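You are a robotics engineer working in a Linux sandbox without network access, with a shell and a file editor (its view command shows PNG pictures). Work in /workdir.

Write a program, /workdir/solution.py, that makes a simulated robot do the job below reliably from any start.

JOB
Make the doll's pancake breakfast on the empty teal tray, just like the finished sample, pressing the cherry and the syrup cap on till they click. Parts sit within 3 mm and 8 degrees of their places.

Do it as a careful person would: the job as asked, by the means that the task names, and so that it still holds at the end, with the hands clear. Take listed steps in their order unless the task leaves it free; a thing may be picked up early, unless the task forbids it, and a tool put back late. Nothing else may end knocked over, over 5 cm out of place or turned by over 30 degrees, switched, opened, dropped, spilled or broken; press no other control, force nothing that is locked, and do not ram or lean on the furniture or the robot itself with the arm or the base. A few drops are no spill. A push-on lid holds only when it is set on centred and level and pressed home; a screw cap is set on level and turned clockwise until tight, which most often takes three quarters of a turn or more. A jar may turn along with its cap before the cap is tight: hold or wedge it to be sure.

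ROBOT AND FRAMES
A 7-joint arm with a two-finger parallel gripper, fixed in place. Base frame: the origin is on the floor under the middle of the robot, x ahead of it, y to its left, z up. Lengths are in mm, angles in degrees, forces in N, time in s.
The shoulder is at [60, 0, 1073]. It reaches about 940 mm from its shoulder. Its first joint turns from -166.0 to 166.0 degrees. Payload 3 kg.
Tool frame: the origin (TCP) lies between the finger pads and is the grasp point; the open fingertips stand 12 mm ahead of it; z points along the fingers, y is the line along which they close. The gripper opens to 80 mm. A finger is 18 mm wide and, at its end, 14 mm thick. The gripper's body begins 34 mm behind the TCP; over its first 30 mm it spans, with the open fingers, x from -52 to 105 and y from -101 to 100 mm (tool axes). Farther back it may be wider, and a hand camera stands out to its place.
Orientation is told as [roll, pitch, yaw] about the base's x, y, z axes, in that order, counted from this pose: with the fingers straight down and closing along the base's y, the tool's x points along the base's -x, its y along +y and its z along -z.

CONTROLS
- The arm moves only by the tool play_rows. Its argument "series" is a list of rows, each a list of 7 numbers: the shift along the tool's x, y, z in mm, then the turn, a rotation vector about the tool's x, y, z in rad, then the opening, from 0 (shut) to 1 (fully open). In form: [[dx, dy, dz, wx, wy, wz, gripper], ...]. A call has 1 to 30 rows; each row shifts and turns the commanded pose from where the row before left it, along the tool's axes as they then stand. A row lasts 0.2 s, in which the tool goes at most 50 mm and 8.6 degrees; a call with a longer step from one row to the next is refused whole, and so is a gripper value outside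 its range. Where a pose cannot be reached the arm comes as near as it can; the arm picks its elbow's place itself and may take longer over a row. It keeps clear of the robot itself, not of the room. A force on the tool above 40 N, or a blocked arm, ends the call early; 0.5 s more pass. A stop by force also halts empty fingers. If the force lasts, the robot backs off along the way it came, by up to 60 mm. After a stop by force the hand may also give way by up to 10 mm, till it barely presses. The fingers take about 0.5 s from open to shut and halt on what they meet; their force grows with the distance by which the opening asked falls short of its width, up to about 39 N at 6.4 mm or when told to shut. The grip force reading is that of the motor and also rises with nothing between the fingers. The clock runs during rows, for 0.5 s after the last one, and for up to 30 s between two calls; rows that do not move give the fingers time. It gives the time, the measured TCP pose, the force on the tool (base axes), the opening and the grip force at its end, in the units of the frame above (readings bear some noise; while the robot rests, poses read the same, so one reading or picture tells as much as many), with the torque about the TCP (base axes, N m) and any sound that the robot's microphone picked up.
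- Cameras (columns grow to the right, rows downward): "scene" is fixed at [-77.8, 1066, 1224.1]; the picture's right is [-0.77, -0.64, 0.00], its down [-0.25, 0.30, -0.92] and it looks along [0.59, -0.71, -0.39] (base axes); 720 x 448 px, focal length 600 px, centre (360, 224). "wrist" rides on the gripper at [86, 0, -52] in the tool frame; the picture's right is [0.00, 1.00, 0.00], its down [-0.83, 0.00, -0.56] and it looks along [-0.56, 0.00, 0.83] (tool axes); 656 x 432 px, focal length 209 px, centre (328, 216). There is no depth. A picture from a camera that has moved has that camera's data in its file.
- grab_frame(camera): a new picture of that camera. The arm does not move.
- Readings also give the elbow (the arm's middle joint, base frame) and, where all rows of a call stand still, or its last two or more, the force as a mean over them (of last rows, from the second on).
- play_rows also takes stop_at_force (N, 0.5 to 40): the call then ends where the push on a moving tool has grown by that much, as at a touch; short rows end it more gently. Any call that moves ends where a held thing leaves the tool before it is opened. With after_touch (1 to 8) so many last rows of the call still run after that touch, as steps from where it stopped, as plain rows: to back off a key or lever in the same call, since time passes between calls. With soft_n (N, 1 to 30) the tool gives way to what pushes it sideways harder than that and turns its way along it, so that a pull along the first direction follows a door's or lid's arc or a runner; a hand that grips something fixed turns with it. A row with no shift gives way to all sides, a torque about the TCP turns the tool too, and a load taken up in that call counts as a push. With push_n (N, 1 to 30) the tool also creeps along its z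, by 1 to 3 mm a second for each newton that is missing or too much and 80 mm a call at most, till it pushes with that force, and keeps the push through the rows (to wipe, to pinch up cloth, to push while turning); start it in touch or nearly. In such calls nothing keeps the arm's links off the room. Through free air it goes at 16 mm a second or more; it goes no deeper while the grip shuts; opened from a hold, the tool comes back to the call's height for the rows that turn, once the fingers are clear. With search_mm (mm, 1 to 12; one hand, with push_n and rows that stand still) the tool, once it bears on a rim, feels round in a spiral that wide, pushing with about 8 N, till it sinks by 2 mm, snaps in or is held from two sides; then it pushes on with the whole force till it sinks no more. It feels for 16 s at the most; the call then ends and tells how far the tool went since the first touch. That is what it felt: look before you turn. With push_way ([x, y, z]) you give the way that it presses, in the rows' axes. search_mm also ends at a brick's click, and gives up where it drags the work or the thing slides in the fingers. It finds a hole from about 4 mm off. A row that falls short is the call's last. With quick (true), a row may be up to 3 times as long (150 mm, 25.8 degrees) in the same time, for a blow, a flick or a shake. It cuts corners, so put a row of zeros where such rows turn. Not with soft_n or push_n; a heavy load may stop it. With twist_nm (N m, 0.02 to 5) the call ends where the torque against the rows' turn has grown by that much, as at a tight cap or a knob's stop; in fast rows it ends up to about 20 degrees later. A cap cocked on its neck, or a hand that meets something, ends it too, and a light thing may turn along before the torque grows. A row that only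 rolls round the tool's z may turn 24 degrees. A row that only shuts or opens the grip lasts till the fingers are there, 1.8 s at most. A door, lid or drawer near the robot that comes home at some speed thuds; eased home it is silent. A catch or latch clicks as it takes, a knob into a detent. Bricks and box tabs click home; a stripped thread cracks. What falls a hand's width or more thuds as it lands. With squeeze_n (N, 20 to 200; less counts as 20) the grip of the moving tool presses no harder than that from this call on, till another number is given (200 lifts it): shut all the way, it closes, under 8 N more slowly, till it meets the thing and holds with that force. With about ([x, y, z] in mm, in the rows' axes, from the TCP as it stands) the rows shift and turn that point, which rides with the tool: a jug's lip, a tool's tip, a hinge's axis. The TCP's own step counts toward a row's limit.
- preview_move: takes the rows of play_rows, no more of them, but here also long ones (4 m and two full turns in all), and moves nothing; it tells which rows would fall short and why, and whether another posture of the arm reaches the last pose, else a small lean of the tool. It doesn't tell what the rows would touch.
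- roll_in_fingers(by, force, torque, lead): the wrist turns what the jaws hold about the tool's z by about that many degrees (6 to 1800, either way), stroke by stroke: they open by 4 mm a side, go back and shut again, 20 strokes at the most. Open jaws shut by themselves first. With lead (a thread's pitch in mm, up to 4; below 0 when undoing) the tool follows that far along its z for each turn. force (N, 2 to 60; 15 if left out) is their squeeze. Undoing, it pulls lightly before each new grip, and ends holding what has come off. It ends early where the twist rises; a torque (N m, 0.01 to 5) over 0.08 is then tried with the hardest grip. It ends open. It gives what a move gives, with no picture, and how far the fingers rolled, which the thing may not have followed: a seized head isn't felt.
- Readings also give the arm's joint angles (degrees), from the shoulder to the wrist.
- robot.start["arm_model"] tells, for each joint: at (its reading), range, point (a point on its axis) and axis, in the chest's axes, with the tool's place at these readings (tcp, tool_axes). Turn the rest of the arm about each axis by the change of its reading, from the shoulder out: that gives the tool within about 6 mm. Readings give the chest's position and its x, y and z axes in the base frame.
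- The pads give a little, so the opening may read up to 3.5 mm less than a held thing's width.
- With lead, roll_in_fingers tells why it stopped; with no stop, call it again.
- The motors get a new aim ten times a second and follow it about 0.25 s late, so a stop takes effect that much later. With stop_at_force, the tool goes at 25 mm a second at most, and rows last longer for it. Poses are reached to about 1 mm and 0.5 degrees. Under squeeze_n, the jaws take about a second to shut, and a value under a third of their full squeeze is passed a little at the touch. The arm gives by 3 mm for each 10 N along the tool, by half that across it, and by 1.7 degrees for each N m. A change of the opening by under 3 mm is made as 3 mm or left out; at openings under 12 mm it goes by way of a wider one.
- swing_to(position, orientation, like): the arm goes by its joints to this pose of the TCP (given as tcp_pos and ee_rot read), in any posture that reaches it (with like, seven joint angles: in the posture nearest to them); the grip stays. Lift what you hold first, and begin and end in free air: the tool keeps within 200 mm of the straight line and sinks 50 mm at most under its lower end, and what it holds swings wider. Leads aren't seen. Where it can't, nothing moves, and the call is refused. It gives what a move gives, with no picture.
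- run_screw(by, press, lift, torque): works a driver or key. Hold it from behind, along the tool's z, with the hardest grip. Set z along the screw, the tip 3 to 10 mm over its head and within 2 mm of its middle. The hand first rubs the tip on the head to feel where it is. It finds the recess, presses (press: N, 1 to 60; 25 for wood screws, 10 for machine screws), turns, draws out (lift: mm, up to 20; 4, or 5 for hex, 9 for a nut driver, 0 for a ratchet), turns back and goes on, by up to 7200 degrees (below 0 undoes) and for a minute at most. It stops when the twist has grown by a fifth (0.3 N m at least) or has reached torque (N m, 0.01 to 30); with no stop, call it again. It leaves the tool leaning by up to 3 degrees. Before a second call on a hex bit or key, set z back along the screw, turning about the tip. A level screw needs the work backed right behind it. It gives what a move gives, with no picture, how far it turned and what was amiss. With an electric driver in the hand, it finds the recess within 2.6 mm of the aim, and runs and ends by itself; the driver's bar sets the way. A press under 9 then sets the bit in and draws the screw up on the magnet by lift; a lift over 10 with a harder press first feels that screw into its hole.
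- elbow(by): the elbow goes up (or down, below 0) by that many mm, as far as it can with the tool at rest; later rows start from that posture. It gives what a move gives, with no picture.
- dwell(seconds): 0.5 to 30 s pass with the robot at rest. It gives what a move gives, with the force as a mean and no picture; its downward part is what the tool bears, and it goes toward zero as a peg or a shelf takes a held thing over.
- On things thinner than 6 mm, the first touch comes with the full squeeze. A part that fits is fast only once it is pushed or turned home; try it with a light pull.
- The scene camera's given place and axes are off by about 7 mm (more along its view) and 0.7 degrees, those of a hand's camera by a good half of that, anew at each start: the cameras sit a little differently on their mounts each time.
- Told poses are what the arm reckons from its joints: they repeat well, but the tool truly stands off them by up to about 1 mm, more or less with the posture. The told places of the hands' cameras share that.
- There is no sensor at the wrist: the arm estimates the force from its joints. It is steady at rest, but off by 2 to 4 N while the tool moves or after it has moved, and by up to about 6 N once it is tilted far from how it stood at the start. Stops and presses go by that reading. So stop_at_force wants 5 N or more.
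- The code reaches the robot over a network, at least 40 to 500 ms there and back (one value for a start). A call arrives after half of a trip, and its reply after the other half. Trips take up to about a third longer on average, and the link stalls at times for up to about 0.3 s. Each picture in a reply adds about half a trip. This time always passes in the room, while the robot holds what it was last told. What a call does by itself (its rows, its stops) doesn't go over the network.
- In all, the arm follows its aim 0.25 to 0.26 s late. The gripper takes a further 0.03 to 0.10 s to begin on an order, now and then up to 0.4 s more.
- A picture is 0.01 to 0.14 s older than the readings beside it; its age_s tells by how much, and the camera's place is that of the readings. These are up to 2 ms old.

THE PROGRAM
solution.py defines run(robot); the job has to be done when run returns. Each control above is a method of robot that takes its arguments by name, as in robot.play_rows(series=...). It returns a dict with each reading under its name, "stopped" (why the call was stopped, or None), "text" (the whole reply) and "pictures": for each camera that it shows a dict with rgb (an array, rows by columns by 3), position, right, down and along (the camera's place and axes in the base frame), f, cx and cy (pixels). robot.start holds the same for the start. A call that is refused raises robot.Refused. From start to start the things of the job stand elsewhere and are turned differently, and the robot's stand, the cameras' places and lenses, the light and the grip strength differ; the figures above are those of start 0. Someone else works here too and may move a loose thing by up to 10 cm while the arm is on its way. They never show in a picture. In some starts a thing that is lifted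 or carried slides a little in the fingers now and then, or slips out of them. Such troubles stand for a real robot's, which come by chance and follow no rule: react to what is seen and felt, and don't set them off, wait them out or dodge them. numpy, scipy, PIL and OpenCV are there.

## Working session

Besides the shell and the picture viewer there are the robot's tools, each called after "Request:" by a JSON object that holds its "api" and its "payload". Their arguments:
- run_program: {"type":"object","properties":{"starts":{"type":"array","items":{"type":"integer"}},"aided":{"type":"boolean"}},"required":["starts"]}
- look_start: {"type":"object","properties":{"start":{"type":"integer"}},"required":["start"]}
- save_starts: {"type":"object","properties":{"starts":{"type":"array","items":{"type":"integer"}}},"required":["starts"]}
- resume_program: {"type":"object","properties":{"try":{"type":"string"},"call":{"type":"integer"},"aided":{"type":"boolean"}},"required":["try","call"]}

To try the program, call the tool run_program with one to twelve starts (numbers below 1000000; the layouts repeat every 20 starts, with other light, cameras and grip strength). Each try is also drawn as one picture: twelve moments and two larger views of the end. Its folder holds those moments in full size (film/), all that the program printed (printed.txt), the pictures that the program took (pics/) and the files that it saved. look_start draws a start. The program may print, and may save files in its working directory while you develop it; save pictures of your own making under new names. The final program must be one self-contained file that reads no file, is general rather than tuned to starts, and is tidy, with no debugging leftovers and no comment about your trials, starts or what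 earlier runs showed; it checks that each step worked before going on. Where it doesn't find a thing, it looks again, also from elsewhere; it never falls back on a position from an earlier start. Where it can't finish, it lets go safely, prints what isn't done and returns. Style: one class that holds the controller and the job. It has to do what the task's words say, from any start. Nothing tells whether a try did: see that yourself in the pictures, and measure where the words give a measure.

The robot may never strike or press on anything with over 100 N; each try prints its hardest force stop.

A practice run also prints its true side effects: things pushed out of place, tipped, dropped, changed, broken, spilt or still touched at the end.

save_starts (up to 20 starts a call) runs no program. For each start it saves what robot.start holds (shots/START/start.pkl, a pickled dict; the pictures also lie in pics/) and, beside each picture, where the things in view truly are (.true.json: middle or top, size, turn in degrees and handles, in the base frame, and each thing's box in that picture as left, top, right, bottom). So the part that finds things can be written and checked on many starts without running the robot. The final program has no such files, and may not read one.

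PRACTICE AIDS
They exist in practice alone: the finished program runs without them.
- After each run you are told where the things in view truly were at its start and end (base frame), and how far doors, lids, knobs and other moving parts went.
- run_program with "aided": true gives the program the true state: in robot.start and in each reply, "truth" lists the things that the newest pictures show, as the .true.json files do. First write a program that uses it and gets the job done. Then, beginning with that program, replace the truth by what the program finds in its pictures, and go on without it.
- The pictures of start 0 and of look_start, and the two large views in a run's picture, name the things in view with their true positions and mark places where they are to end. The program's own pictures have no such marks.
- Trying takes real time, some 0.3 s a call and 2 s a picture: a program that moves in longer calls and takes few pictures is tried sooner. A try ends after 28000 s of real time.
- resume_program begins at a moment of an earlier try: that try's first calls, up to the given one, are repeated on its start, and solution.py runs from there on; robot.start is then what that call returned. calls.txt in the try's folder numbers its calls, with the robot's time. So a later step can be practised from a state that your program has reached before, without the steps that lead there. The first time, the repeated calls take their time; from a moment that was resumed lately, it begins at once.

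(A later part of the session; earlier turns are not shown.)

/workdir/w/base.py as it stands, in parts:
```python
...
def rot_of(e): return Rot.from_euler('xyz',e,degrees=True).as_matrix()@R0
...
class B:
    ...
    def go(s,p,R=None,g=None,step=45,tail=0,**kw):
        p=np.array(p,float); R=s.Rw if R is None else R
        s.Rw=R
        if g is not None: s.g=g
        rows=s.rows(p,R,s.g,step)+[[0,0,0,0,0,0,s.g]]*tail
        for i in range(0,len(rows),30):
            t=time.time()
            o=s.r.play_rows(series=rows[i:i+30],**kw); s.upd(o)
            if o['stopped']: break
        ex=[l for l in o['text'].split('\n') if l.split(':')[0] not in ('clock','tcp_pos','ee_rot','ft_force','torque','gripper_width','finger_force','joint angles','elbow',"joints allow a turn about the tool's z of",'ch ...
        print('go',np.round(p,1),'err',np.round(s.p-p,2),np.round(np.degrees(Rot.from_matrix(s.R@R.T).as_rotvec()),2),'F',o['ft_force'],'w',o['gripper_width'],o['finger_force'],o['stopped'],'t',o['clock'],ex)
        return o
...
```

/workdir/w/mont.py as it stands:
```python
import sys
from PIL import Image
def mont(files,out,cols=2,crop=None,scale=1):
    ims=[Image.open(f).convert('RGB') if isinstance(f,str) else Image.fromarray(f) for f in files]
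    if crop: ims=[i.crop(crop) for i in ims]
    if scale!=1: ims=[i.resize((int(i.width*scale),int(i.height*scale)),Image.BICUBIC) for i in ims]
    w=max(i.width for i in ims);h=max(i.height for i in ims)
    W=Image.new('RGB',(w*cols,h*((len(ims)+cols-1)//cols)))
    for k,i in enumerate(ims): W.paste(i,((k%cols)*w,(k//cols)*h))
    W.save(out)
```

Request:
{"api": "run_program", "payload": {"starts": [2,8], "aided": true}}

```text
start 2: the program ran to its end; ended at 182 s after 132 calls; force stops 1, the hardest at 40 N; side effects: none; picture: runs/008_start2/film.png
truly, at the start (base frame, mm): doll breakfast tray middle [488.0, 332.0, 799.0], turned -45.0 degrees; large foam pancake middle [361.0, 435.0, 764.0], turned -46.0 degrees; large foam pancake middle [701.0, 56.0, 764.0], turned -134.0 degrees; medium foam pancake middle [767.0, 104.0, 764.0], turned -141.0 degrees; medium foam pancake middle [305.0, 315.0, 764.0], turned -75.0 degrees; small foam pancake middle [548.0, 163.0, 764.0], turned 120.0 degrees; small foam pancake middle [433.0, 185.0, 764.0], turned -110.0 degrees; foam cream swirl middle [377.0, 297.0, 765.0], turned 64.0 degrees; toy strawberry middle [378.0, 222.0, 770.0], turned 109.0 degrees; toy strawberry middle [597.0, 139.0, 770.0], turned -43.0 degrees; toy strawberry middle [426.0, 256.0, 770.0], turned -138.0 degrees; doll egg cup middle [636.0, 70.0, 770.0], turned 134.0 degrees; toy egg middle [557.0, 43.0, 771.0], turned -128.0 degrees; toy juice tumbler middle [713.0, 181.0, 776.0], turned -150.0 degrees; toy syrup bottle middle [798.0, 13.0, 781.0], turned -165.0 degrees; toy cherry middle [186.0, 378.0, 768.0], turned -124.0 degrees
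truly, at the end (base frame, mm): doll breakfast tray middle [488.0, 332.0, 799.0], turned -45.0 degrees; large foam pancake middle [361.0, 435.0, 764.0], turned -46.0 degrees; large foam pancake middle [449.0, 371.0, 777.0], turned 136.0 degrees; medium foam pancake middle [449.0, 371.0, 785.0], turned 127.0 degrees; medium foam pancake middle [449.0, 371.0, 793.0], turned -77.0 degrees; small foam pancake middle [449.0, 372.0, 801.0], turned 30.0 degrees; small foam pancake middle [449.0, 371.0, 809.0], turned -112.0 degrees; foam cream swirl middle [449.0, 372.0, 818.0], turned 62.0 degrees; toy strawberry middle [378.0, 222.0, 770.0], turned 109.0 degrees; toy strawberry middle [597.0, 139.0, 770.0], turned -43.0 degrees; toy strawberry middle [426.0, 256.0, 770.0], turned -138.0 degrees; doll egg cup middle [636.0, 70.0, 770.0], turned 134.0 degrees; toy egg middle [557.0, 43.0, 771.0], turned -128.0 degrees; toy juice tumbler middle [713.0, 181.0, 776.0], turned -150.0 degrees; toy syrup bottle middle [798.0, 13.0, 781.0], turned -165.0 degrees; toy cherry middle [186.0, 378.0, 768.0], turned -124.0 degrees

start 8: the program ran to its end; ended at 161 s after 110 calls; force stops 0; side effects: none; picture: runs/008_start8/film.png
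truly, at the start (base frame, mm): doll breakfast tray middle [495.0, 389.0, 799.0], turned -42.0 degrees; large foam pancake middle [392.0, 544.0, 764.0], turned -73.0 degrees; large foam pancake middle [516.0, 191.0, 764.0], turned -45.0 degrees; medium foam pancake middle [755.0, 125.0, 764.0], turned -148.0 degrees; medium foam pancake middle [275.0, 418.0, 764.0], turned -6.0 degrees; small foam pancake middle [698.0, 189.0, 764.0], turned -152.0 degrees; small foam pancake middle [768.0, 228.0, 764.0], turned 156.0 degrees; foam cream swirl middle [472.0, 239.0, 765.0], turned 109.0 degrees; toy strawberry middle [585.0, 279.0, 770.0], turned -48.0 degrees; toy strawberry middle [656.0, 284.0, 770.0], turned 36.0 degrees; toy strawberry middle [381.0, 267.0, 770.0], turned -179.0 degrees; doll egg cup middle [638.0, 34.0, 770.0], turned -48.0 degrees; toy egg middle [415.0, 333.0, 771.0], turned 73.0 degrees; toy juice tumbler middle [725.0, 52.0, 776.0], turned -42.0 degrees; toy syrup bottle middle [582.0, 166.0, 781.0], turned -157.0 degrees; toy cherry middle [359.0, 319.0, 768.0], turned -165.0 degrees
truly, at the end (base frame, mm): doll breakfast tray middle [495.0, 389.0, 799.0], turned -42.0 degrees; large foam pancake middle [392.0, 544.0, 764.0], turned -73.0 degrees; large foam pancake middle [454.0, 426.0, 777.0], turned -136.0 degrees; medium foam pancake middle [455.0, 426.0, 785.0], turned 123.0 degrees; medium foam pancake middle [275.0, 418.0, 764.0], turned -6.0 degrees; small foam pancake middle [454.0, 426.0, 793.0], turned 123.0 degrees; small foam pancake middle [836.0, 181.0, 764.0], turned 154.0 degrees; foam cream swirl middle [454.0, 426.0, 802.0], turned 109.0 degrees; toy strawberry middle [585.0, 279.0, 770.0], turned -48.0 degrees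; toy strawberry middle [656.0, 284.0, 770.0], turned 36.0 degrees; toy strawberry middle [381.0, 267.0, 770.0], turned -179.0 degrees; doll egg cup middle [638.0, 34.0, 770.0], turned -48.0 degrees; toy egg middle [415.0, 333.0, 771.0], turned 73.0 degrees; toy juice tumbler middle [725.0, 52.0, 776.0], turned -42.0 degrees; toy syrup bottle middle [582.0, 166.0, 781.0], turned -157.0 degrees; toy cherry middle [359.0, 319.0, 768.0], turned -165.0 degrees
```

```bash
cd /workdir/runs; cat 008_start2/exp.txt | sed 's/the held thing left/LEFT/; s/  */ /g' | awk '/ramp/{printf "%s ", $0; next} {print}' | cut -c1-200 | grep -v -E 'T (lift2|open)' | head -75
```

```text
===== large foam pancake
 T touch [0.5 0.3 8. ] tilt 0 [701.0, 56.0, 764.0] [52.0, 52.0, 8.0] 12.0 0.5 (64.0, 0.0, 'in row 10: the force o')
 T up [0.5 0.4 8. ] tilt 0 [701.0, 56.0, 764.0] [52.0, 52.0, 8.0] 12.0 0.5 (64.0, 0.2, '')
 T grip 0.14 44.7 [ 1.1 -0.4 7.5] tilt 1 [702.0, 56.0, 765.0] [52.0, 52.0, 8.0] 12.5 1.4 (45.6, 4.3, '')
 T lift1 [1. 0.1 7.2] tilt 2 [701.0, 56.0, 793.0] [52.0, 52.0, 8.0] 40.2 1.1 (45.6, 4.8, '')
 T hover [-0. 0.4 7.2] tilt 1 [449.0, 371.0, 847.0] [52.0, 52.0, 8.0] 94.2 0.1 (45.6, 4.1, '')
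 T down [0.2 0.4 7.3] tilt 1 [449.0, 371.0, 827.0] [52.0, 52.0, 8.0] 74.3 -0.4 (45.6, 4.2, '')
 T end [ -0.9 0.9 113.4] tilt 0 [449.0, 371.0, 777.0] [52.0, 52.0, 8.0] 130.4 -0.2 (59.6, 0.2, '')
===== medium foam pancake
 T touch [ 0.4 -0.2 7.8] tilt 0 [767.0, 104.0, 764.0] [44.0, 44.0, 8.0] 11.8 0.9 (55.4, 0.0, 'in row 10: the force o')
 T up [ 0.2 -0.2 7.9] tilt 0 [767.0, 104.0, 764.0] [44.0, 44.0, 8.0] 11.9 0.5 (55.6, 0.0, '')
 T grip 0.2 35.2 [ 0.3 -0.3 7. ] tilt 1 [767.0, 104.0, 765.0] [44.0, 44.0, 8.0] 12.0 0.1 (36.8, 5.2, '')
 T lift1 [ 0.1 -0.1 7.1] tilt 1 [767.0, 104.0, 793.0] [44.0, 44.0, 8.0] 40.1 -0.2 (36.8, 5.5, '')
 T hover [0.5 0.4 7. ] tilt 2 [448.0, 371.0, 847.0] [44.0, 44.0, 8.0] 94.0 -1.0 (36.8, 5.3, '')
 T down [ 0.1 -0. 6.8] tilt 2 [449.0, 371.0, 828.0] [44.0, 44.0, 8.0] 74.8 1.1 (36.8, 5.9, '')
 T end [-3.000e-01 -1.000e-01 1.046e+02] tilt 0 [449.0, 371.0, 785.0] [44.0, 44.0, 8.0] 129.6 -0.7 (51.7, 0.1, '')
===== medium foam pancake
 T touch [-0.8 -0.2 8.2] tilt 0 [305.0, 315.0, 764.0] [44.0, 44.0, 8.0] 12.2 3.7 (55.6, 0.1, 'in row 9: the force on')
 T up [-0.9 -0.3 8.2] tilt 0 [305.0, 315.0, 764.0] [44.0, 44.0, 8.0] 12.2 1.3 (55.6, 0.1, '')
 T grip 0.26 32.6 [-1.6 0.4 8.2] tilt 0 [305.0, 316.0, 764.0] [44.0, 44.0, 8.0] 12.2 0.8 (34.6, 9.6, '')
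 T lift1 [-1.2 0.2 8.2] tilt 0 [305.0, 316.0, 792.0] [44.0, 44.0, 8.0] 40.2 -1.8 (34.6, 9.3, '')
 T hover [ 0.2 0.3 69.7] tilt 0 [449.0, 371.0, 785.0] [44.0, 44.0, 8.0] 94.7 -0.7 (34.6, 9.0, '')
 T down [ 0.1 0.4 61.1] tilt 0 [449.0, 371.0, 785.0] [44.0, 44.0, 8.0] 86.1 -0.6 (34.6, 9.6, 'in row 8: the force on')
 T end [-1.000e-01 4.000e-01 1.049e+02] tilt 0 [449.0, 371.0, 785.0] [44.0, 44.0, 8.0] 129.9 -1.9 (51.7, 0.0, '')
===== small foam pancake
 T touch [0.4 0.7 8. ] tilt 0 [548.0, 163.0, 764.0] [36.0, 36.0, 8.0] 12.0 0.8 (47.7, 0.4, 'in row 10: the force o')
 T up [0.3 0.8 8. ] tilt 0 [548.0, 163.0, 764.0] [36.0, 36.0, 8.0] 12.0 0.6 (47.7, 0.0, '')
 T grip 0.14 31.0 [-0.7 -0.6 8. ] tilt 0 [548.0, 164.0, 764.0] [36.0, 36.0, 8.0] 12.0 0.9 (31.7, 2.4, '')
 T lift1 [-0.2 -0.6 8. ] tilt 0 [548.0, 164.0, 792.0] [36.0, 36.0, 8.0] 40.0 -0.5 (31.7, 2.4, '')
 T hover [-0.9 0.1 8.3] tilt 0 [449.0, 372.0, 847.0] [36.0, 36.0, 8.0] 95.3 -0.1 (31.7, 2.6, '')
 T down [-0.5 -0.3 8.5] tilt 1 [449.0, 371.0, 826.0] [36.0, 36.0, 8.0] 74.5 1.2 (31.7, 3.2, '')
 T end [-0.3 0.4 88.7] tilt 0 [449.0, 372.0, 801.0] [36.0, 36.0, 8.0] 129.7 0.0 (43.9, 0.1, '')
===== small foam pancake
 T touch [-0.2 -0.2 8.1] tilt 0 [433.0, 185.0, 764.0] [36.0, 36.0, 8.0] 12.1 -0.1 (47.7, 0.0, 'in row 9: the force on')
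 T up [-0.1 -0.2 8.1] tilt 0 [433.0, 185.0, 764.0] [36.0, 36.0, 8.0] 12.1 -0.8 (47.9, 0.0, '')
 T grip 0.2 28.8 [-0.2 -0.3 8.1] tilt 1 [433.0, 185.0, 764.0] [36.0, 36.0, 8.0] 12.1 -0.7 (30.4, 4.8, '')
 T lift1 [ 0.1 -0.1 7.8] tilt 1 [433.0, 185.0, 793.0] [36.0, 36.0, 8.0] 40.8 -0.1 (30.4, 4.9, '')
 T hover [0.2 0.5 7.5] tilt 1 [449.0, 371.0, 847.0] [36.0, 36.0, 8.0] 94.5 0.6 (30.4, 4.4, '')
 T down [-0.2 0.4 8. ] tilt 1 [449.0, 371.0, 826.0] [36.0, 36.0, 8.0] 74.0 0.2 (30.4, 4.7, '')
 T end [ 0.1 -0.1 81.1] tilt 0 [449.0, 371.0, 809.0] [36.0, 36.0, 8.0] 130.1 0.5 (43.5, 0.1, '')
===== foam cream swirl
 T touch [-0.2 -0.2 7.2] tilt 0 [377.0, 297.0, 765.0] [27.0, 27.0, 10.0] 12.2 0.5 (38.4, 0.2, 'in row 9: the force on')
 T up [-0.2 -0.2 7.1] tilt 0 [377.0, 297.0, 765.0] [27.0, 27.0, 10.0] 12.1 0.7 (38.4, 0.1, '')
 T grip 0.26 20.0 [-0.1 0. 6.3] tilt 3 [377.0, 297.0, 766.0] [27.0, 27.0, 10.0] 12.3 -0.1 (21.8, 4.9, '')
 T lift1 [-0.3 0.4 5.8] tilt 3 [376.0, 297.0, 794.0] [27.0, 27.0, 10.0] 39.8 -0.9 (21.8, 5.1, '')
 T hover [-1. 0.5 5.5] tilt 3 [450.0, 372.0, 850.0] [27.0, 27.0, 10.0] 95.5 -0.5 (21.8, 5.5, '')
 T down [-0.2 0.2 5.6] tilt 2 [449.0, 371.0, 828.0] [27.0, 27.0, 10.0] 73.6 -0.5 (21.2, 6.4, '')
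 T end [-0.4 1.3 72.6] tilt 0 [449.0, 372.0, 818.0] [27.0, 27.0, 10.0] 130.6 -1.2 (35.3, 0.1, '')
```

```bash
cd /workdir/runs; cat 008_start8/exp.txt | sed 's/  */ /g' | awk '/ramp/{printf "%s ", $0; next} {print}' | cut -c1-200 | grep -v -E 'T (lift2|open|touch)' | head -60
```

```text
===== large foam pancake
 T up [0.6 0.2 8.2] tilt 0 [516.0, 191.0, 764.0] [52.0, 52.0, 8.0] 12.2 -0.6 (64.0, 0.0, '')
 T grip 0.2 41.6 [ 0.6 -0.2 9.6] tilt 0 [516.0, 191.0, 764.0] [52.0, 52.0, 8.0] 13.6 0.4 (42.9, 6.5, '')
 T lift1 [ 0.7 -0.2 10. ] tilt 0 [516.0, 191.0, 791.0] [52.0, 52.0, 8.0] 41.0 0.7 (42.9, 6.7, '')
 T hover [ 0.3 0.2 10.1] tilt 0 [454.0, 425.0, 845.0] [52.0, 52.0, 8.0] 95.1 0.3 (42.9, 7.2, '')
 T down [0.4 0.3 9.3] tilt 0 [454.0, 426.0, 838.0] [52.0, 52.0, 8.0] 87.3 0.5 (42.9, 6.9, 'in row 8: the force on')
 T end [ -0.7 0.4 112.8] tilt 0 [454.0, 426.0, 777.0] [52.0, 52.0, 8.0] 129.8 1.3 (59.9, 0.1, '')
===== medium foam pancake
 T up [-0.6 -0. 8.5] tilt 0 [755.0, 125.0, 764.0] [44.0, 44.0, 8.0] 12.5 1.2 (55.9, 0.0, '')
 T grip 0.26 32.6 [-0.4 -0.1 8.8] tilt 1 [755.0, 125.0, 765.0] [44.0, 44.0, 8.0] 13.8 0.5 (34.0, 9.2, '')
 T lift1 [-0.5 -0.4 8.9] tilt 2 [755.0, 125.0, 793.0] [44.0, 44.0, 8.0] 41.9 -0.7 (34.0, 9.4, '')
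 T hover [-0.2 -0.1 8.8] tilt 2 [454.0, 426.0, 845.0] [44.0, 44.0, 8.0] 93.8 0.6 (34.0, 8.7, '')
 T down [0. 0.4 8.6] tilt 2 [454.0, 426.0, 826.0] [44.0, 44.0, 8.0] 74.6 1.3 (34.0, 8.7, '')
 T end [ -0.6 -1. 105.1] tilt 0 [455.0, 426.0, 785.0] [44.0, 44.0, 8.0] 130.1 -0.5 (52.1, 0.0, '')
===== small foam pancake
 T up [0.2 0.6 8.5] tilt 0 [698.0, 189.0, 764.0] [36.0, 36.0, 8.0] 12.5 0.1 (48.1, 0.0, '')
 T grip 0.2 28.8 [0.2 0.6 9.3] tilt 0 [698.0, 189.0, 764.0] [36.0, 36.0, 8.0] 13.3 1.0 (29.7, 5.6, '')
 T lift1 [0.2 0.6 9.5] tilt 0 [698.0, 189.0, 791.0] [36.0, 36.0, 8.0] 40.5 -0.9 (29.7, 4.7, '')
 T hover [ 0.2 -0.3 9.4] tilt 0 [454.0, 425.0, 845.0] [36.0, 36.0, 8.0] 94.4 1.3 (29.7, 5.5, '')
 T down [0.3 0.3 8.9] tilt 0 [454.0, 426.0, 824.0] [36.0, 36.0, 8.0] 72.9 -0.3 (29.7, 5.4, '')
 T end [-0.1 0.3 97. ] tilt 0 [454.0, 426.0, 793.0] [36.0, 36.0, 8.0] 130.0 1.5 (43.7, 0.1, '')
===== small foam pancake
 T up [ 81.4 -11.2 9. ] tilt 0 [836.0, 181.0, 764.0] [36.0, 36.0, 8.0] 12.8 0.6 (47.8, 0.2, '')
 T grip 0.26 26.6 [ 81.4 -11.2 9.4] tilt 0 [836.0, 181.0, 764.0] [36.0, 36.0, 8.0] 12.8 1.7 (26.7, 0.0, '')
 T lift1 [ 81.8 -10.7 36.7] tilt 0 [836.0, 181.0, 764.0] [36.0, 36.0, 8.0] 41.0 0.1 (26.7, 0.0, '')
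 T hover [-0.1 -0.4 62.7] tilt 0 [454.0, 426.0, 793.0] [36.0, 36.0, 8.0] 95.7 -1.8 (26.7, 0.2, '')
 T down [ 0.4 0.4 41.7] tilt 0 [454.0, 426.0, 793.0] [36.0, 36.0, 8.0] 74.7 1.4 (26.7, 0.1, '')
 T end [-0.3 -0.5 97.3] tilt 0 [454.0, 426.0, 793.0] [36.0, 36.0, 8.0] 130.3 0.0 (43.7, 0.1, '')
===== foam cream swirl
 T up [0. 0.2 7.5] tilt 0 [472.0, 239.0, 765.0] [27.0, 27.0, 10.0] 12.5 0.5 (38.9, 0.1, '')
 T grip 0.14 23.2 [0.5 0.1 7.5] tilt 0 [472.0, 239.0, 765.0] [27.0, 27.0, 10.0] 12.5 0.4 (24.0, 2.5, '')
 T lift1 [0.4 0.3 7.3] tilt 0 [472.0, 239.0, 793.0] [27.0, 27.0, 10.0] 40.3 0.0 (24.0, 2.7, '')
 T hover [0. 0.4 8. ] tilt 0 [454.0, 426.0, 847.0] [27.0, 27.0, 10.0] 95.0 -1.9 (24.0, 2.6, '')
 T down [-0.1 0.5 7.5] tilt 0 [454.0, 426.0, 826.0] [27.0, 27.0, 10.0] 73.5 1.2 (24.0, 2.7, '')
 T end [-0.2 0.2 88.4] tilt 0 [454.0, 426.0, 802.0] [27.0, 27.0, 10.0] 130.4 -0.1 (34.8, 0.1, '')
```

```bash
mkdir -p /workdir/w/src; cd /workdir/w; cat > src/a_head.py <<'E'
"""Makes the doll's pancake breakfast on the empty teal tray.

Lengths are in mm and angles in degrees. A tray pose is (x, y, table height, yaw); in
the tray's own axes u runs along it, away from the plate, and v to the left of u.
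"""
from collections import namedtuple
from types import SimpleNamespace

import cv2
import numpy as np
from scipy.ndimage import gaussian_filter1d
from scipy.optimize import least_squares
from scipy.spatial.transform import Rotation

UP = np.array([0.0, 0.0, 1.0])


def turn(yaw=0.0, pitch=0.0, roll=0.0):
    return Rotation.from_euler("xyz", [roll, pitch, yaw], degrees=True).as_matrix()


def tool_axes(yaw, pitch=0.0, roll=0.0):
    return turn(yaw, pitch, roll) @ np.diag([-1.0, 1.0, -1.0])


def on_tray(tray, points):
    return np.asarray(points, float) @ turn(tray[3]).T + tray[:3]


def in_tray(tray, points):
    return (np.asarray(points, float) - tray[:3]) @ turn(tray[3])


def circle(u, v, radius, z, count):
    """Points of a level circle and their outward normals."""
    angle = np.linspace(0, 2 * np.pi, count, endpoint=False)
    normals = np.c_[np.cos(angle), np.sin(angle), np.zeros(count)]
    return np.array([u, v, z]) + radius * normals, normals


def rectangle(u0, u1, v0, v1, z, spacing):
    """Points of a level rectangle and their outward normals."""
    us, vs = np.arange(u0 + spacing, u1 - 2, spacing), np.arange(v0 + spacing, v1 - 2, spacing)
    rows = [(u, v, z, 0, way, 0) for u in us for v, way in ((v0, -1), (v1, 1))]
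    rows += [(u, v, z, way, 0, 0) for v in vs for u, way in ((u0, -1), (u1, 1))]
    return np.array(rows, float)[:, :3], np.array(rows, float)[:, 3:]


def softened(errors, scale):
    """Residuals whose squares grow only slowly beyond scale, so outliers weigh little."""
    return np.sign(errors) * np.sqrt(np.log1p((errors / scale) ** 2))


# The tray's marks as they show in red minus green: lines (order 2) and edges (order 1).
Mark = namedtuple("Mark", "points normals order sign blur")
TRAY_SIZE = np.array([220.0, 130.0])
RIM_TOP, TRAY_FLOOR, SPINDLE_TOP = 15.0, 9.0, 79.0
SPINDLE = (-55.0, 0.0)
TRAY_MARKS = (
    Mark(*circle(*SPINDLE, 40.0, 13.1, 72), 2, -1, 1.0),
    Mark(*circle(16.0, 40.0, 13.45, 13.1, 24), 2, -1, 1.5),
    Mark(*circle(83.6, 39.85, 13.15, 13.1, 24), 2, -1, 1.5),
    Mark(*circle(50.0, 2.0, 13.45, 13.1, 24), 2, -1, 1.5),
    Mark(*rectangle(-2.4, 98.4, -56.3, -29.7, 10.9, 4.0), 1, -1, 0.75),
    Mark(*rectangle(-110.2, 110.2, -65.3, 65.3, RIM_TOP, 7.0), 1, 1, 0.75),
)
E
cat > src/v_tray.py <<'E'

    # ------------------------------------------------------------------ pictures

    def make_view(self, picture, opening=None):
        """A picture with its camera; opening is that of the fingers, for the wrist camera."""
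        left, _, right = np.linalg.svd(np.array([picture[k] for k in ("right", "down", "along")]).T)
        view = SimpleNamespace(
            rgb=picture["rgb"].astype(np.float32), f=picture["f"],
            centre=np.array([picture["cx"], picture["cy"]]) - 0.5,
            told=(np.array(picture["position"], float), left @ right),
            mounted=opening is not None, free=np.ones(picture["rgb"].shape[:2], np.uint8))
        view.free[:2] = view.free[-2:] = view.free[:, :2] = view.free[:, -2:] = 0
        if view.mounted:
            for box in self.hand_boxes(opening)[:5]:
                corners = np.array(np.meshgrid(*box)).reshape(3, -1).T @ self.tool.T + self.tcp
                hull = cv2.convexHull(np.int32(self.project(view, corners)))
                cv2.fillConvexPoly(view.free, hull, 0)
        return view

    def camera(self, view, mount=None):
        """Place and axes of a view's camera, corrected for how it sits on its mount."""
        place, axes = view.told
        if not view.mounted:
            return place, axes
        mount = self.mount if mount is None else mount
        return place + axes @ mount[:3], axes @ Rotation.from_rotvec(mount[3:] / 100).as_matrix()

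    def project(self, view, points, mount=None):
        place, axes = self.camera(view, mount)
        local = (points - place) @ axes
        return view.centre + view.f * local[..., :2] / np.maximum(local[..., 2:], 10.0)

    def unproject(self, view, pixels, z):
        """Where the rays through these pixels meet the level z."""
        place, axes = self.camera(view)
        pixels = np.reshape(pixels, (-1, 2))
        rays = np.c_[(pixels - view.centre) / view.f, np.ones(len(pixels))] @ axes.T
        return place + rays * (z - place[2]) / np.minimum(rays[:, 2:], -0.05)

    @staticmethod
    def sample(image, pixels, how=cv2.INTER_CUBIC):
        return cv2.remap(image, np.float32(pixels), None, how, borderMode=cv2.BORDER_REPLICATE)

    def visible(self, view, pixels):
        return self.sample(view.free, pixels[None], cv2.INTER_NEAREST)[0] > 0

    def edges(self, view, image, pixels, normals, reach, order=1, sign=-1, blur=1.0):
        """Seeks the strongest edge or line along each normal: its offset and strength."""
        steps = np.arange(-reach - 4, reach + 4.01, 0.25)
        grid = pixels[:, None] + steps[:, None] * normals[:, None]
        along = (normals[:, ::-1] * [1, -1])[:, None]
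        profile = sum(self.sample(image, grid + k * along) for k in (-1, 0, 1)) / 3
        answer = sign * gaussian_filter1d(profile, 4 * blur, axis=1, order=order) * (4 * blur) ** order
        peak = answer[:, 16:-16].argmax(axis=1) + 16
        before, top, after = (answer[np.arange(len(peak)), peak + k] for k in (-1, 0, 1))
        is_peak = (top > before) & (top >= after)
        shift = 0.5 * (before - after) / np.minimum(before - 2 * top + after, -1e-6)
        return steps[peak] + 0.25 * shift * is_peak, top * is_peak

    # ------------------------------------------------------------------ the trays

    def tray_guesses(self, view, table=None):
        """Rough poses of the teal trays in a view, the emptiest first."""
        red, green, blue = cv2.GaussianBlur(view.rgb, (0, 0), 1.0).transpose(2, 0, 1)
        teal = (green > 1.1 * red + 6) & (blue > red + 4) & (blue < 1.25 * green)
        warm = (red > 1.7 * blue + 10) & (red > 1.05 * green)
        outlines, _ = cv2.findContours(
            cv2.morphologyEx(np.uint8(teal), cv2.MORPH_CLOSE, np.ones((5, 5))),
            cv2.RETR_EXTERNAL, cv2.CHAIN_APPROX_SIMPLE)
        place, guesses = self.camera(view)[0], []
        for hull in map(cv2.convexHull, outlines):
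            if cv2.contourArea(hull) < 1000:
                continue
            flat = self.unproject(view, hull, place[2] - 100)
            centre, size, yaw = cv2.minAreaRect(np.float32(flat[:, :2]))
            scale = np.sqrt(TRAY_SIZE.prod() / np.prod(size))
            centre = place + scale * (np.r_[centre, place[2] - 100] - place)
            tray = np.r_[centre - RIM_TOP * UP, yaw + 90 * (size[0] < size[1])]
            if not (1.25 < max(size) / min(size) < 2.3 and 80 < 100 * scale < 700):
                continue
            if table is not None and abs(tray[2] - table) > 0.12 * (place[2] - table):
                continue
            inside = cv2.fillConvexPoly(np.zeros_like(view.free), hull, 1) > 0
            spots = [self.project(view, on_tray(tray, circle(u, 0, 20, 13, 24)[0])) for u in (-55, 55)]
            near, far = (self.sample(np.float32(teal), spot[None]).mean() for spot in spots)
            tray[3] += 180 * (near > far)
            guesses.append((warm[inside].mean(), tray))
        return [tray for _, tray in sorted(guesses, key=lambda guess: guess[0])]

    def tray_edges(self, view, tray, mount, reach):
        """The tray's marks found in a view: their points, pixels and normals."""
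        image, place = view.rgb[..., 0] - view.rgb[..., 1], self.camera(view)[0]
        found = []
        for mark in TRAY_MARKS:
            points, outward = on_tray(tray, mark.points), mark.normals @ turn(tray[3]).T
            pixels = self.project(view, points, mount)
            along = self.project(view, points + 0.1 * np.cross(UP, outward), mount) - pixels
            normals = along[:, ::-1] * [-1, 1] / (np.linalg.norm(along, axis=1)[:, None] + 1e-9)
            offsets, strengths = self.edges(view, image, pixels, normals, reach, *mark[2:])
            good = (strengths > 1.5) & self.visible(view, pixels)
            if mark.order == 1:
                good &= ((place - points) * outward).sum(axis=1) < 0
            found.append(np.c_[mark.points, pixels + offsets[:, None] * normals, normals][good])
        return np.split(np.vstack(found), [3, 5], axis=1)

    def tray_errors(self, view, tray, mount, found):
        points, pixels, normals = found
        return ((self.project(view, on_tray(tray, points), mount) - pixels) * normals).sum(axis=1)

    def fit_tray(self, view, tray, reaches=(5, 3, 2), z_spread=1.0):
        """Fits the tray's pose to one view; also tells how many of its marks then match."""
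        guess, spread = np.array(tray), np.array([20, 20, z_spread, 5])
        for reach in reaches:
            found = self.tray_edges(view, tray, self.mount, reach)
            tray = tray + least_squares(lambda change: np.r_[
                softened(self.tray_errors(view, tray + change, self.mount, found), reach / 5),
                (tray + change - guess) / spread], np.zeros(4), max_nfev=15).x
        found = self.tray_edges(view, tray, self.mount, 4)
        return tray, int((np.abs(self.tray_errors(view, tray, self.mount, found)) < 0.7).sum())

    def fit_mount(self, views, tray):
        """Fits the camera's seat on its mount and the tray's pose to several views."""
        spread = np.r_[[30, 30, 30, 10], [5] * 3, [1.5] * 3, np.tile([0.15] * 3 + [0.05] * 3, len(views))]
        values = np.zeros(len(spread))

        def mounts(values):
            return values[4:10] + values[10:].reshape(-1, 6)

        for reach in (12, 9, 6, 4, 3, 2):
            found = [self.tray_edges(view, tray + values[:4], mount, reach)
                     for view, mount in zip(views, mounts(values))]
            values = least_squares(lambda trial: np.concatenate([trial / spread] + [
                softened(self.tray_errors(view, tray + trial[:4], mount, edges), reach / 6)
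                for view, mount, edges in zip(views, mounts(trial), found)]), values, max_nfev=12).x
        return values[4:10], tray + values[:4]

    @staticmethod
    def hand_boxes(opening):
        """The hand as boxes (x, y and z ranges) in tool axes: pads, fingers, body, camera bar."""
        half = opening / 2
        return np.array([
            [(-9, 9), (half, half + 14.5), (-7, 12)], [(-9, 9), (-half - 14.5, -half), (-7, 12)],
            [(-11, 11), (half, half + 27), (-34, -7)], [(-11, 11), (-half - 27, -half), (-34, -7)],
            [(-26, 26), (-102, 102), (-75, -34)], [(-53, 108), (-22, 22), (-120, -50)]], float)
E
cat > off.py <<'E'
import numpy as np, pickle, cv2, time
from mont import mont
from base import rot_of
def build(parts=('v_tray',)):
    src=open('src/a_head.py').read()+'\nclass Breakfast:\n'+''.join(open(f'src/{p}.py').read() for p in parts)
    g={}; exec(compile(src,'built','exec'),g); return g
def load(r): return pickle.load(open(f'../runs/{r}/log.pkl','rb'))
def new(g):
    b=g['Breakfast'].__new__(g['Breakfast']); b.mount=np.zeros(6); return b
def view(b,l):
    b.tcp=l['p']; b.tool=l['R']; return b.make_view(l['pic'],l['last']['gripper_width'])
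E
cat > t4.py <<'E'
from off import *
g=build(); np.set_printoptions(precision=1,suppress=True,linewidth=150)
for i in range(20):
    s=pickle.load(open(f'../shots/{i}/start.pkl','rb')); b=new(g)
    import json,glob
    T=[t for t in json.load(open(glob.glob(f'../shots/{i}/pics/*scene.true.json')[0])) if 'tray' in t['name']][0] if 1 else 0
    t0=np.r_[T['centre'][:2],760,T['yaw']]
    f=lambda G:[np.r_[(x-t0)[:3],((x-t0)[3]+180)%360-180].round() for x in G]
    b.tcp=np.array(s['tcp_pos']); b.tool=rot_of(s['ee_rot'])
    print(i,*f(b.tray_guesses(b.make_view(s['pictures']['scene']))),'|',*f(b.tray_guesses(b.make_view(s['pictures']['wrist'],80))))
E
python t4.py 2>&1 | tail -22
```

```text
Traceback (most recent call last):
  File "/workdir/w/t4.py", line 6, in <module>
    T=[t for t in json.load(open(glob.glob(f'../shots/{i}/pics/*scene.true.json')[0])) if 'tray' in t['name']][0] if 1 else 0
                                                                                                    ~^^^^^^^^
TypeError: string indices must be integers, not 'str'
```

```bash
cd /workdir/w; head -c 300 ../shots/0/pics/*scene.true.json; echo; python - <<'E'
import json,glob
d=json.load(open(glob.glob('../shots/0/pics/*scene.true.json')[0])); print(d.keys())
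E
sed -i "s/true.json')\[0\])) if/true.json')[0]))['things'] if/" t4.py; python t4.py 2>&1 | tail -22
```

```text
{"time_s": 0.0, "things": [{"name": "doll breakfast tray", "centre": [559.0, 474.0, 799.0], "size": [220.0, 130.0, 79.0], "yaw": -45.0, "tilt": 0, "foot_top_z": [760.0, 839.0], "box": [246, 232, 336, 308]}, {"name": "large foam pancake", "centre": [491.0, 646.0, 764.0], "size": [52.0, 52.0, 8.0], "y
dict_keys(['time_s', 'things'])
0 [-9.  1. 22.  0.] [-129.  136.  -82.    1.] | [-10.  -4.   0.  -0.] [-157.  341. -114.   86.]
1 [-4. 10. -5. -0.] | [-7. -3.  2.  0.]
2 [ 1. 31. 24. -0.] [-240.  239.   17.   11.] | [-1. -1.  1. -0.]
3 [10.  9. -1.  1.] [-337.  206.  -41.    7.] | [-3. -6.  8. -0.]
4 [17.  1. 17. -0.] [-207.  241.   10.   -0.] | [-7.  7.  3.  0.] [-232.  253.    4.    1.]
5 [7. 7. 7. 1.] [-242.  165.  -42.   -8.] | [ 3.  0.  4. -1.] [-233.  228.   -4.   -9.]
6 [ 2. 24. -6.  0.] [-293.  213.    2.    6.] | [-13.  -9.   8.   1.] [-306.  172.    2.    6.]
7 [-2.  3. 17.  1.] | [-8. -6.  8.  0.]
8 [-6. 22. -2.  0.] | [ 2. -2. -8. -0.] [-196.  257.  -78.  -48.]
9 [-20.   9.   7.  -0.] [-108.   79. -111.   -8.] | [-6. -8.  1. -1.]
10 [ 5. 15. 17. -1.] [-232.  219.   20.   -0.] | [  3. -11.  -2.   0.]
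11 [-8. 44. 20. -0.] | [ 25.  20. -31.  -1.]
12 [-9. 38. 11. -0.] | [-12. -12.   5.  -1.] [ -96.  537. -268.   87.]
13 [-6. 19. -1.  1.] [-170. -120. -200.  130.] | [-4. -1. -5. -1.] [-170.  350. -174.  -45.]
14 [41. 35. 23. -1.] | [-6.  6. -9.  0.] [  8. 361.  -6.   2.]
15 [-6. 26.  9. -1.] | [-13.  -5.   6.  -1.] [-263.  252.    9.   -6.]
16 | [-6.  1. 14. -0.] [-227.  233.   14.    1.]
17 [ -7. -10. -23.  -0.] | [-5. -5. -1.  0.]
18 [ 3. -0. 13.  1.] [-230.  226.    6.    6.] | [ 6.  3. -6.  0.]
19 [29. 11. 17. -0.] [-191.  231.   25.   -1.] | [ 104.  164. -163.   89.]
```

```bash
cd /workdir/w; cat > t5.py <<'E'
from off import *
g=build(); np.set_printoptions(precision=2,suppress=True,linewidth=170)
out={}
for r in (1,2,3,4,7,8,14,18):
    L=load(f'007_start{r}'); b=new(g); T=L[0]['start']['truth'][0]; t0=np.r_[T['centre'][:2],760,T['yaw']]
    V=[view(b,l) for l in L[1:9]]
    t=time.time()
    G=b.tray_guesses(V[1])[0]
    tr,n=b.fit_tray(V[1],G,(12,9,6,4,3,2),20)
    d=lambda x: np.r_[(x-t0)[:3],((x-t0)[3]+180)%360-180]
    print(r,d(G),d(tr),n,round(time.time()-t,1))
    b.mount,tr=b.fit_mount(V[:3]+V[4:],tr)
    print('   ',b.mount,d(tr),round(time.time()-t,1))
    F=[b.fit_tray(v,tr) for v in V]
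    print('   ',[n for _,n in F],np.array([f-tr for f,n in F if n>60]).std(0), np.abs(np.array([f-tr for f,n in F if n>60])).max(0))
    out[r]=(b.mount,tr)
    S=[s for v in V for s in b.tray_guesses(v,tr[2]) if np.linalg.norm(s[:2]-tr[:2])>150]
    for s in S:
        s[2]=tr[2]; f,n=b.fit_tray(V[0],s,(12,9,6,4,3,2)); print('      sample',d(s),d(f),n)
pickle.dump(out,open('cal7.pkl','wb'))
E
python t5.py
```

```text
1 [-0.84 -2.76 -1.16  0.24] [-0.54 -2.39 -0.35 -0.03] 228 0.1
    [ 1.52  3.15 -0.65  0.07 -0.27  0.19] [ 0.33  0.04  1.28 -0.03] 1.1
    [142, 228, 201, 60, 294, 265, 258, 230] [0.19 0.15 0.19 0.1 ] [0.37 0.24 0.4  0.15]
      sample [-264.85  216.17    1.28   -0.44] [-264.93  215.37    1.37   -0.47] 131
      sample [-257.27  204.72    1.28   -0.19] [-264.93  215.37    1.37   -0.47] 131
      sample [-250.49  199.41    1.28   -0.37] [-246.59  196.43    1.62   -0.32] 39
2 [ 24.31  -5.45 -24.51  -0.58] [ 0.02  0.61 -1.77 -0.46] 231 0.0
    [ 1.39  1.19 -2.79  0.52 -0.75 -0.25] [-0.4  -0.26  0.41 -0.18] 1.2
    [197, 234, 189, 10, 293, 233, 262, 231] [0.2  0.2  0.19 0.11] [0.4  0.43 0.28 0.15]
      sample [-246.32  225.61    0.41   11.45] [-245.98  224.15    0.9    10.39] 156
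3 [ 0.6  -0.42  5.22  0.31] [ 1.65  0.83  4.53 -0.33] 208 0.0
    [ 0.52 -3.04  2.17 -0.15  0.28  0.18] [-0.01 -0.03  1.3  -0.41] 1.1
    [122, 208, 170, 31, 271, 224, 251, 221] [0.22 0.1  0.21 0.05] [0.37 0.19 0.32 0.07]
      sample [-273.55  215.15    1.3     3.44] [-273.43  214.62    1.51    3.33] 139
      sample [-265.13  202.42    1.3     3.71] [-273.42  214.62    1.51    3.33] 139
      sample [-256.37  198.23    1.3     3.04] [-254.21  196.8     1.72    3.45] 38
4 [-5.28  0.15  0.99  0.45] [-3.74  1.74 -0.06  0.13] 224 0.0
    [-4.51  0.96 -0.44  0.1   0.02  0.42] [ 0.06 -0.37  0.19 -0.08] 1.3
    [139, 224, 200, 30, 268, 267, 261, 231] [0.17 0.19 0.34 0.1 ] [0.32 0.33 0.68 0.2 ]
      sample [-223.12  249.28    0.19   -0.37] [-227.26  251.47    1.57    0.29] 134
      sample [-219.39  235.54    0.19    0.23] [-211.93  236.92    1.03    0.32] 52
      sample [-211.54  232.91    0.19    0.2 ] [-211.93  236.97    1.      0.32] 53
7 [-4.82 -3.79  4.27  0.29] [-1.99 -2.39  1.82 -0.12] 222 0.0
    [-0.06  3.2   1.27  0.03 -0.2   0.22] [ 0.84 -0.32  1.56 -0.15] 1.2
    [148, 222, 208, 26, 286, 228, 256, 227] [0.13 0.14 0.22 0.1 ] [0.22 0.23 0.33 0.18]
      sample [-272.84  197.31    1.56   -0.06] [-272.92  197.47    1.81   -0.07] 116
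      sample [-267.03  202.15    1.56    0.44] [-272.92  197.47    1.81   -0.07] 116
      sample [-256.33  179.79    1.56    0.61] [-258.16  182.72    1.68    0.09] 33
8 [ 27.86  -7.55 -29.11  -0.25] [ 19.69 -19.57  -3.94  -0.19] 59 0.1
    [ 0.92  2.85 -3.82  0.31  0.61 -0.06] [ 19.34 -17.22  -0.49  -0.29] 1.6
    [60, 60, 58, 16, 105, 55, 79, 58] [1.06 1.06 0.02 0.03] [2.3  2.32 0.04 0.04]
      sample [-250.2   220.63   -0.49   -3.76] [-246.12  218.43    0.23   -3.91] 43
      sample [-249.61  223.47   -0.49   -3.46] [-245.99  218.31    0.21   -3.87] 44
14 [-2.76  1.15 -8.61 -0.07] [-1.53  1.16 -8.9  -0.21] 229 0.0
    [ 1.42  1.65 -8.36 -0.94 -0.75 -0.31] [-0.62  0.83  0.8  -0.03] 1.3
    [150, 230, 208, 31, 294, 230, 266, 234] [0.11 0.14 0.3  0.12] [0.17 0.25 0.54 0.23]
      sample [ 10.77 356.3    0.8    2.04] [ 11.63 359.44   0.93   2.05] 144
      sample [  6.29 339.91   0.8    1.89] [ 11.48 333.43   1.32   2.16] 52
      sample [  9.29 335.81   0.8    1.94] [ 11.46 333.42   1.34   2.17] 51
18 [-0.01  3.26 -1.63  0.17] [ 0.84  4.   -1.87 -0.16] 222 0.1
    [ 1.21 -0.14 -4.75  0.79 -0.89  0.29] [ 0.74  0.17  1.6  -0.06] 1.1
    [122, 234, 198, 43, 265, 265, 264, 233] [0.17 0.1  0.18 0.09] [0.3  0.23 0.34 0.17]
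      sample [-222.36  242.06    1.6     6.14] [-231.33  239.61    1.84    6.46] 156
      sample [-224.39  226.15    1.6     6.09] [-231.33  239.61    1.85    6.46] 156
      sample [-215.28  222.42    1.6     6.25] [-210.78  223.66    1.66    6.45] 52
```

```bash
cd /workdir/w; cat > t5.py <<'E'
from off import *
g=build(); np.set_printoptions(precision=2,suppress=True,linewidth=170)
out={}
for r in (1,2,3,4,7,8,14,18):
    L=load(f'007_start{r}'); b=new(g); T=L[0]['start']['truth'][0]; t0=np.r_[T['centre'][:2],760,T['yaw']]
    V=[view(b,l) for l in L[1:9]]
    tr,n=b.fit_tray(V[1],t0,(12,9,6,4,3,2),20)
    b.mount,tr=b.fit_mount(V[:3]+V[4:],tr); out[r]=(b.mount,tr); print(r,b.mount,tr-t0)
pickle.dump(out,open('cal7.pkl','wb'))
ims=[]
for r in (1,4,2):
    L=load(f'007_start{r}'); b=new(g); b.mount,tr=out[r]
    V=[view(b,l) for l in L[1:9]]
    S=[s for s in b.tray_guesses(V[0],tr[2]) if np.linalg.norm(s[:2]-tr[:2])>150][:1]
    for s in S:
        s[2]=tr[2]; s,n=b.fit_tray(V[0],s,(12,9,6,4,3,2))
        for v in V[4:]:
            for uv in ((16,40,30),(48,-43,20),(50,2,25)):
                P=g['on_tray'](s,uv); px=b.project(v,P)
                if not (30<px[0]<626 and 30<px[1]<340) or not b.visible(v,px[None])[0]: continue
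                c=b.camera(v)[0]; d=P-c; d/=np.linalg.norm(d); e1=np.cross(d,[0,0,1]); e1/=np.linalg.norm(e1); e2=np.cross(e1,d)
                X,Y=np.meshgrid(np.arange(-22,22,.2),np.arange(32,-32,-.2))
                ims.append(np.clip(b.sample(v.rgb,b.project(v,P+X[...,None]*e1+Y[...,None]*e2)),0,255).astype('uint8'))
                print(r,uv,np.degrees(np.arcsin(-d[2])).round())
mont(ims[:14],'a.png',7)
E
python t5.py
```

```text
1 [ 1.52  3.15 -0.65  0.07 -0.27  0.19] [ 0.33  0.04  1.28 -0.03]
2 [ 1.39  1.19 -2.79  0.52 -0.75 -0.25] [-0.4  -0.26  0.41 -0.18]
3 [ 0.52 -3.04  2.16 -0.15  0.28  0.18] [-0.01 -0.03  1.3  -0.41]
4 [-4.51  0.96 -0.44  0.1   0.02  0.42] [ 0.06 -0.37  0.19 -0.08]
7 [-0.06  3.2   1.27  0.03 -0.2   0.22] [ 0.84 -0.32  1.56 -0.15]
8 [ 1.13  3.41 -4.86  0.29  0.52 -0.03] [ 0.12  0.42  0.8  -0.35]
14 [ 1.42  1.65 -8.36 -0.94 -0.75 -0.31] [-0.62  0.83  0.8  -0.03]
18 [ 1.21 -0.14 -4.75  0.79 -0.89  0.29] [ 0.74  0.17  1.6  -0.06]
1 (16, 40, 30) 20.0
1 (48, -43, 20) 24.0
1 (50, 2, 25) 23.0
4 (48, -43, 20) 23.0
4 (50, 2, 25) 22.0
2 (16, 40, 30) 21.0
2 (48, -43, 20) 26.0
2 (50, 2, 25) 25.0
2 (48, -43, 20) 27.0
```

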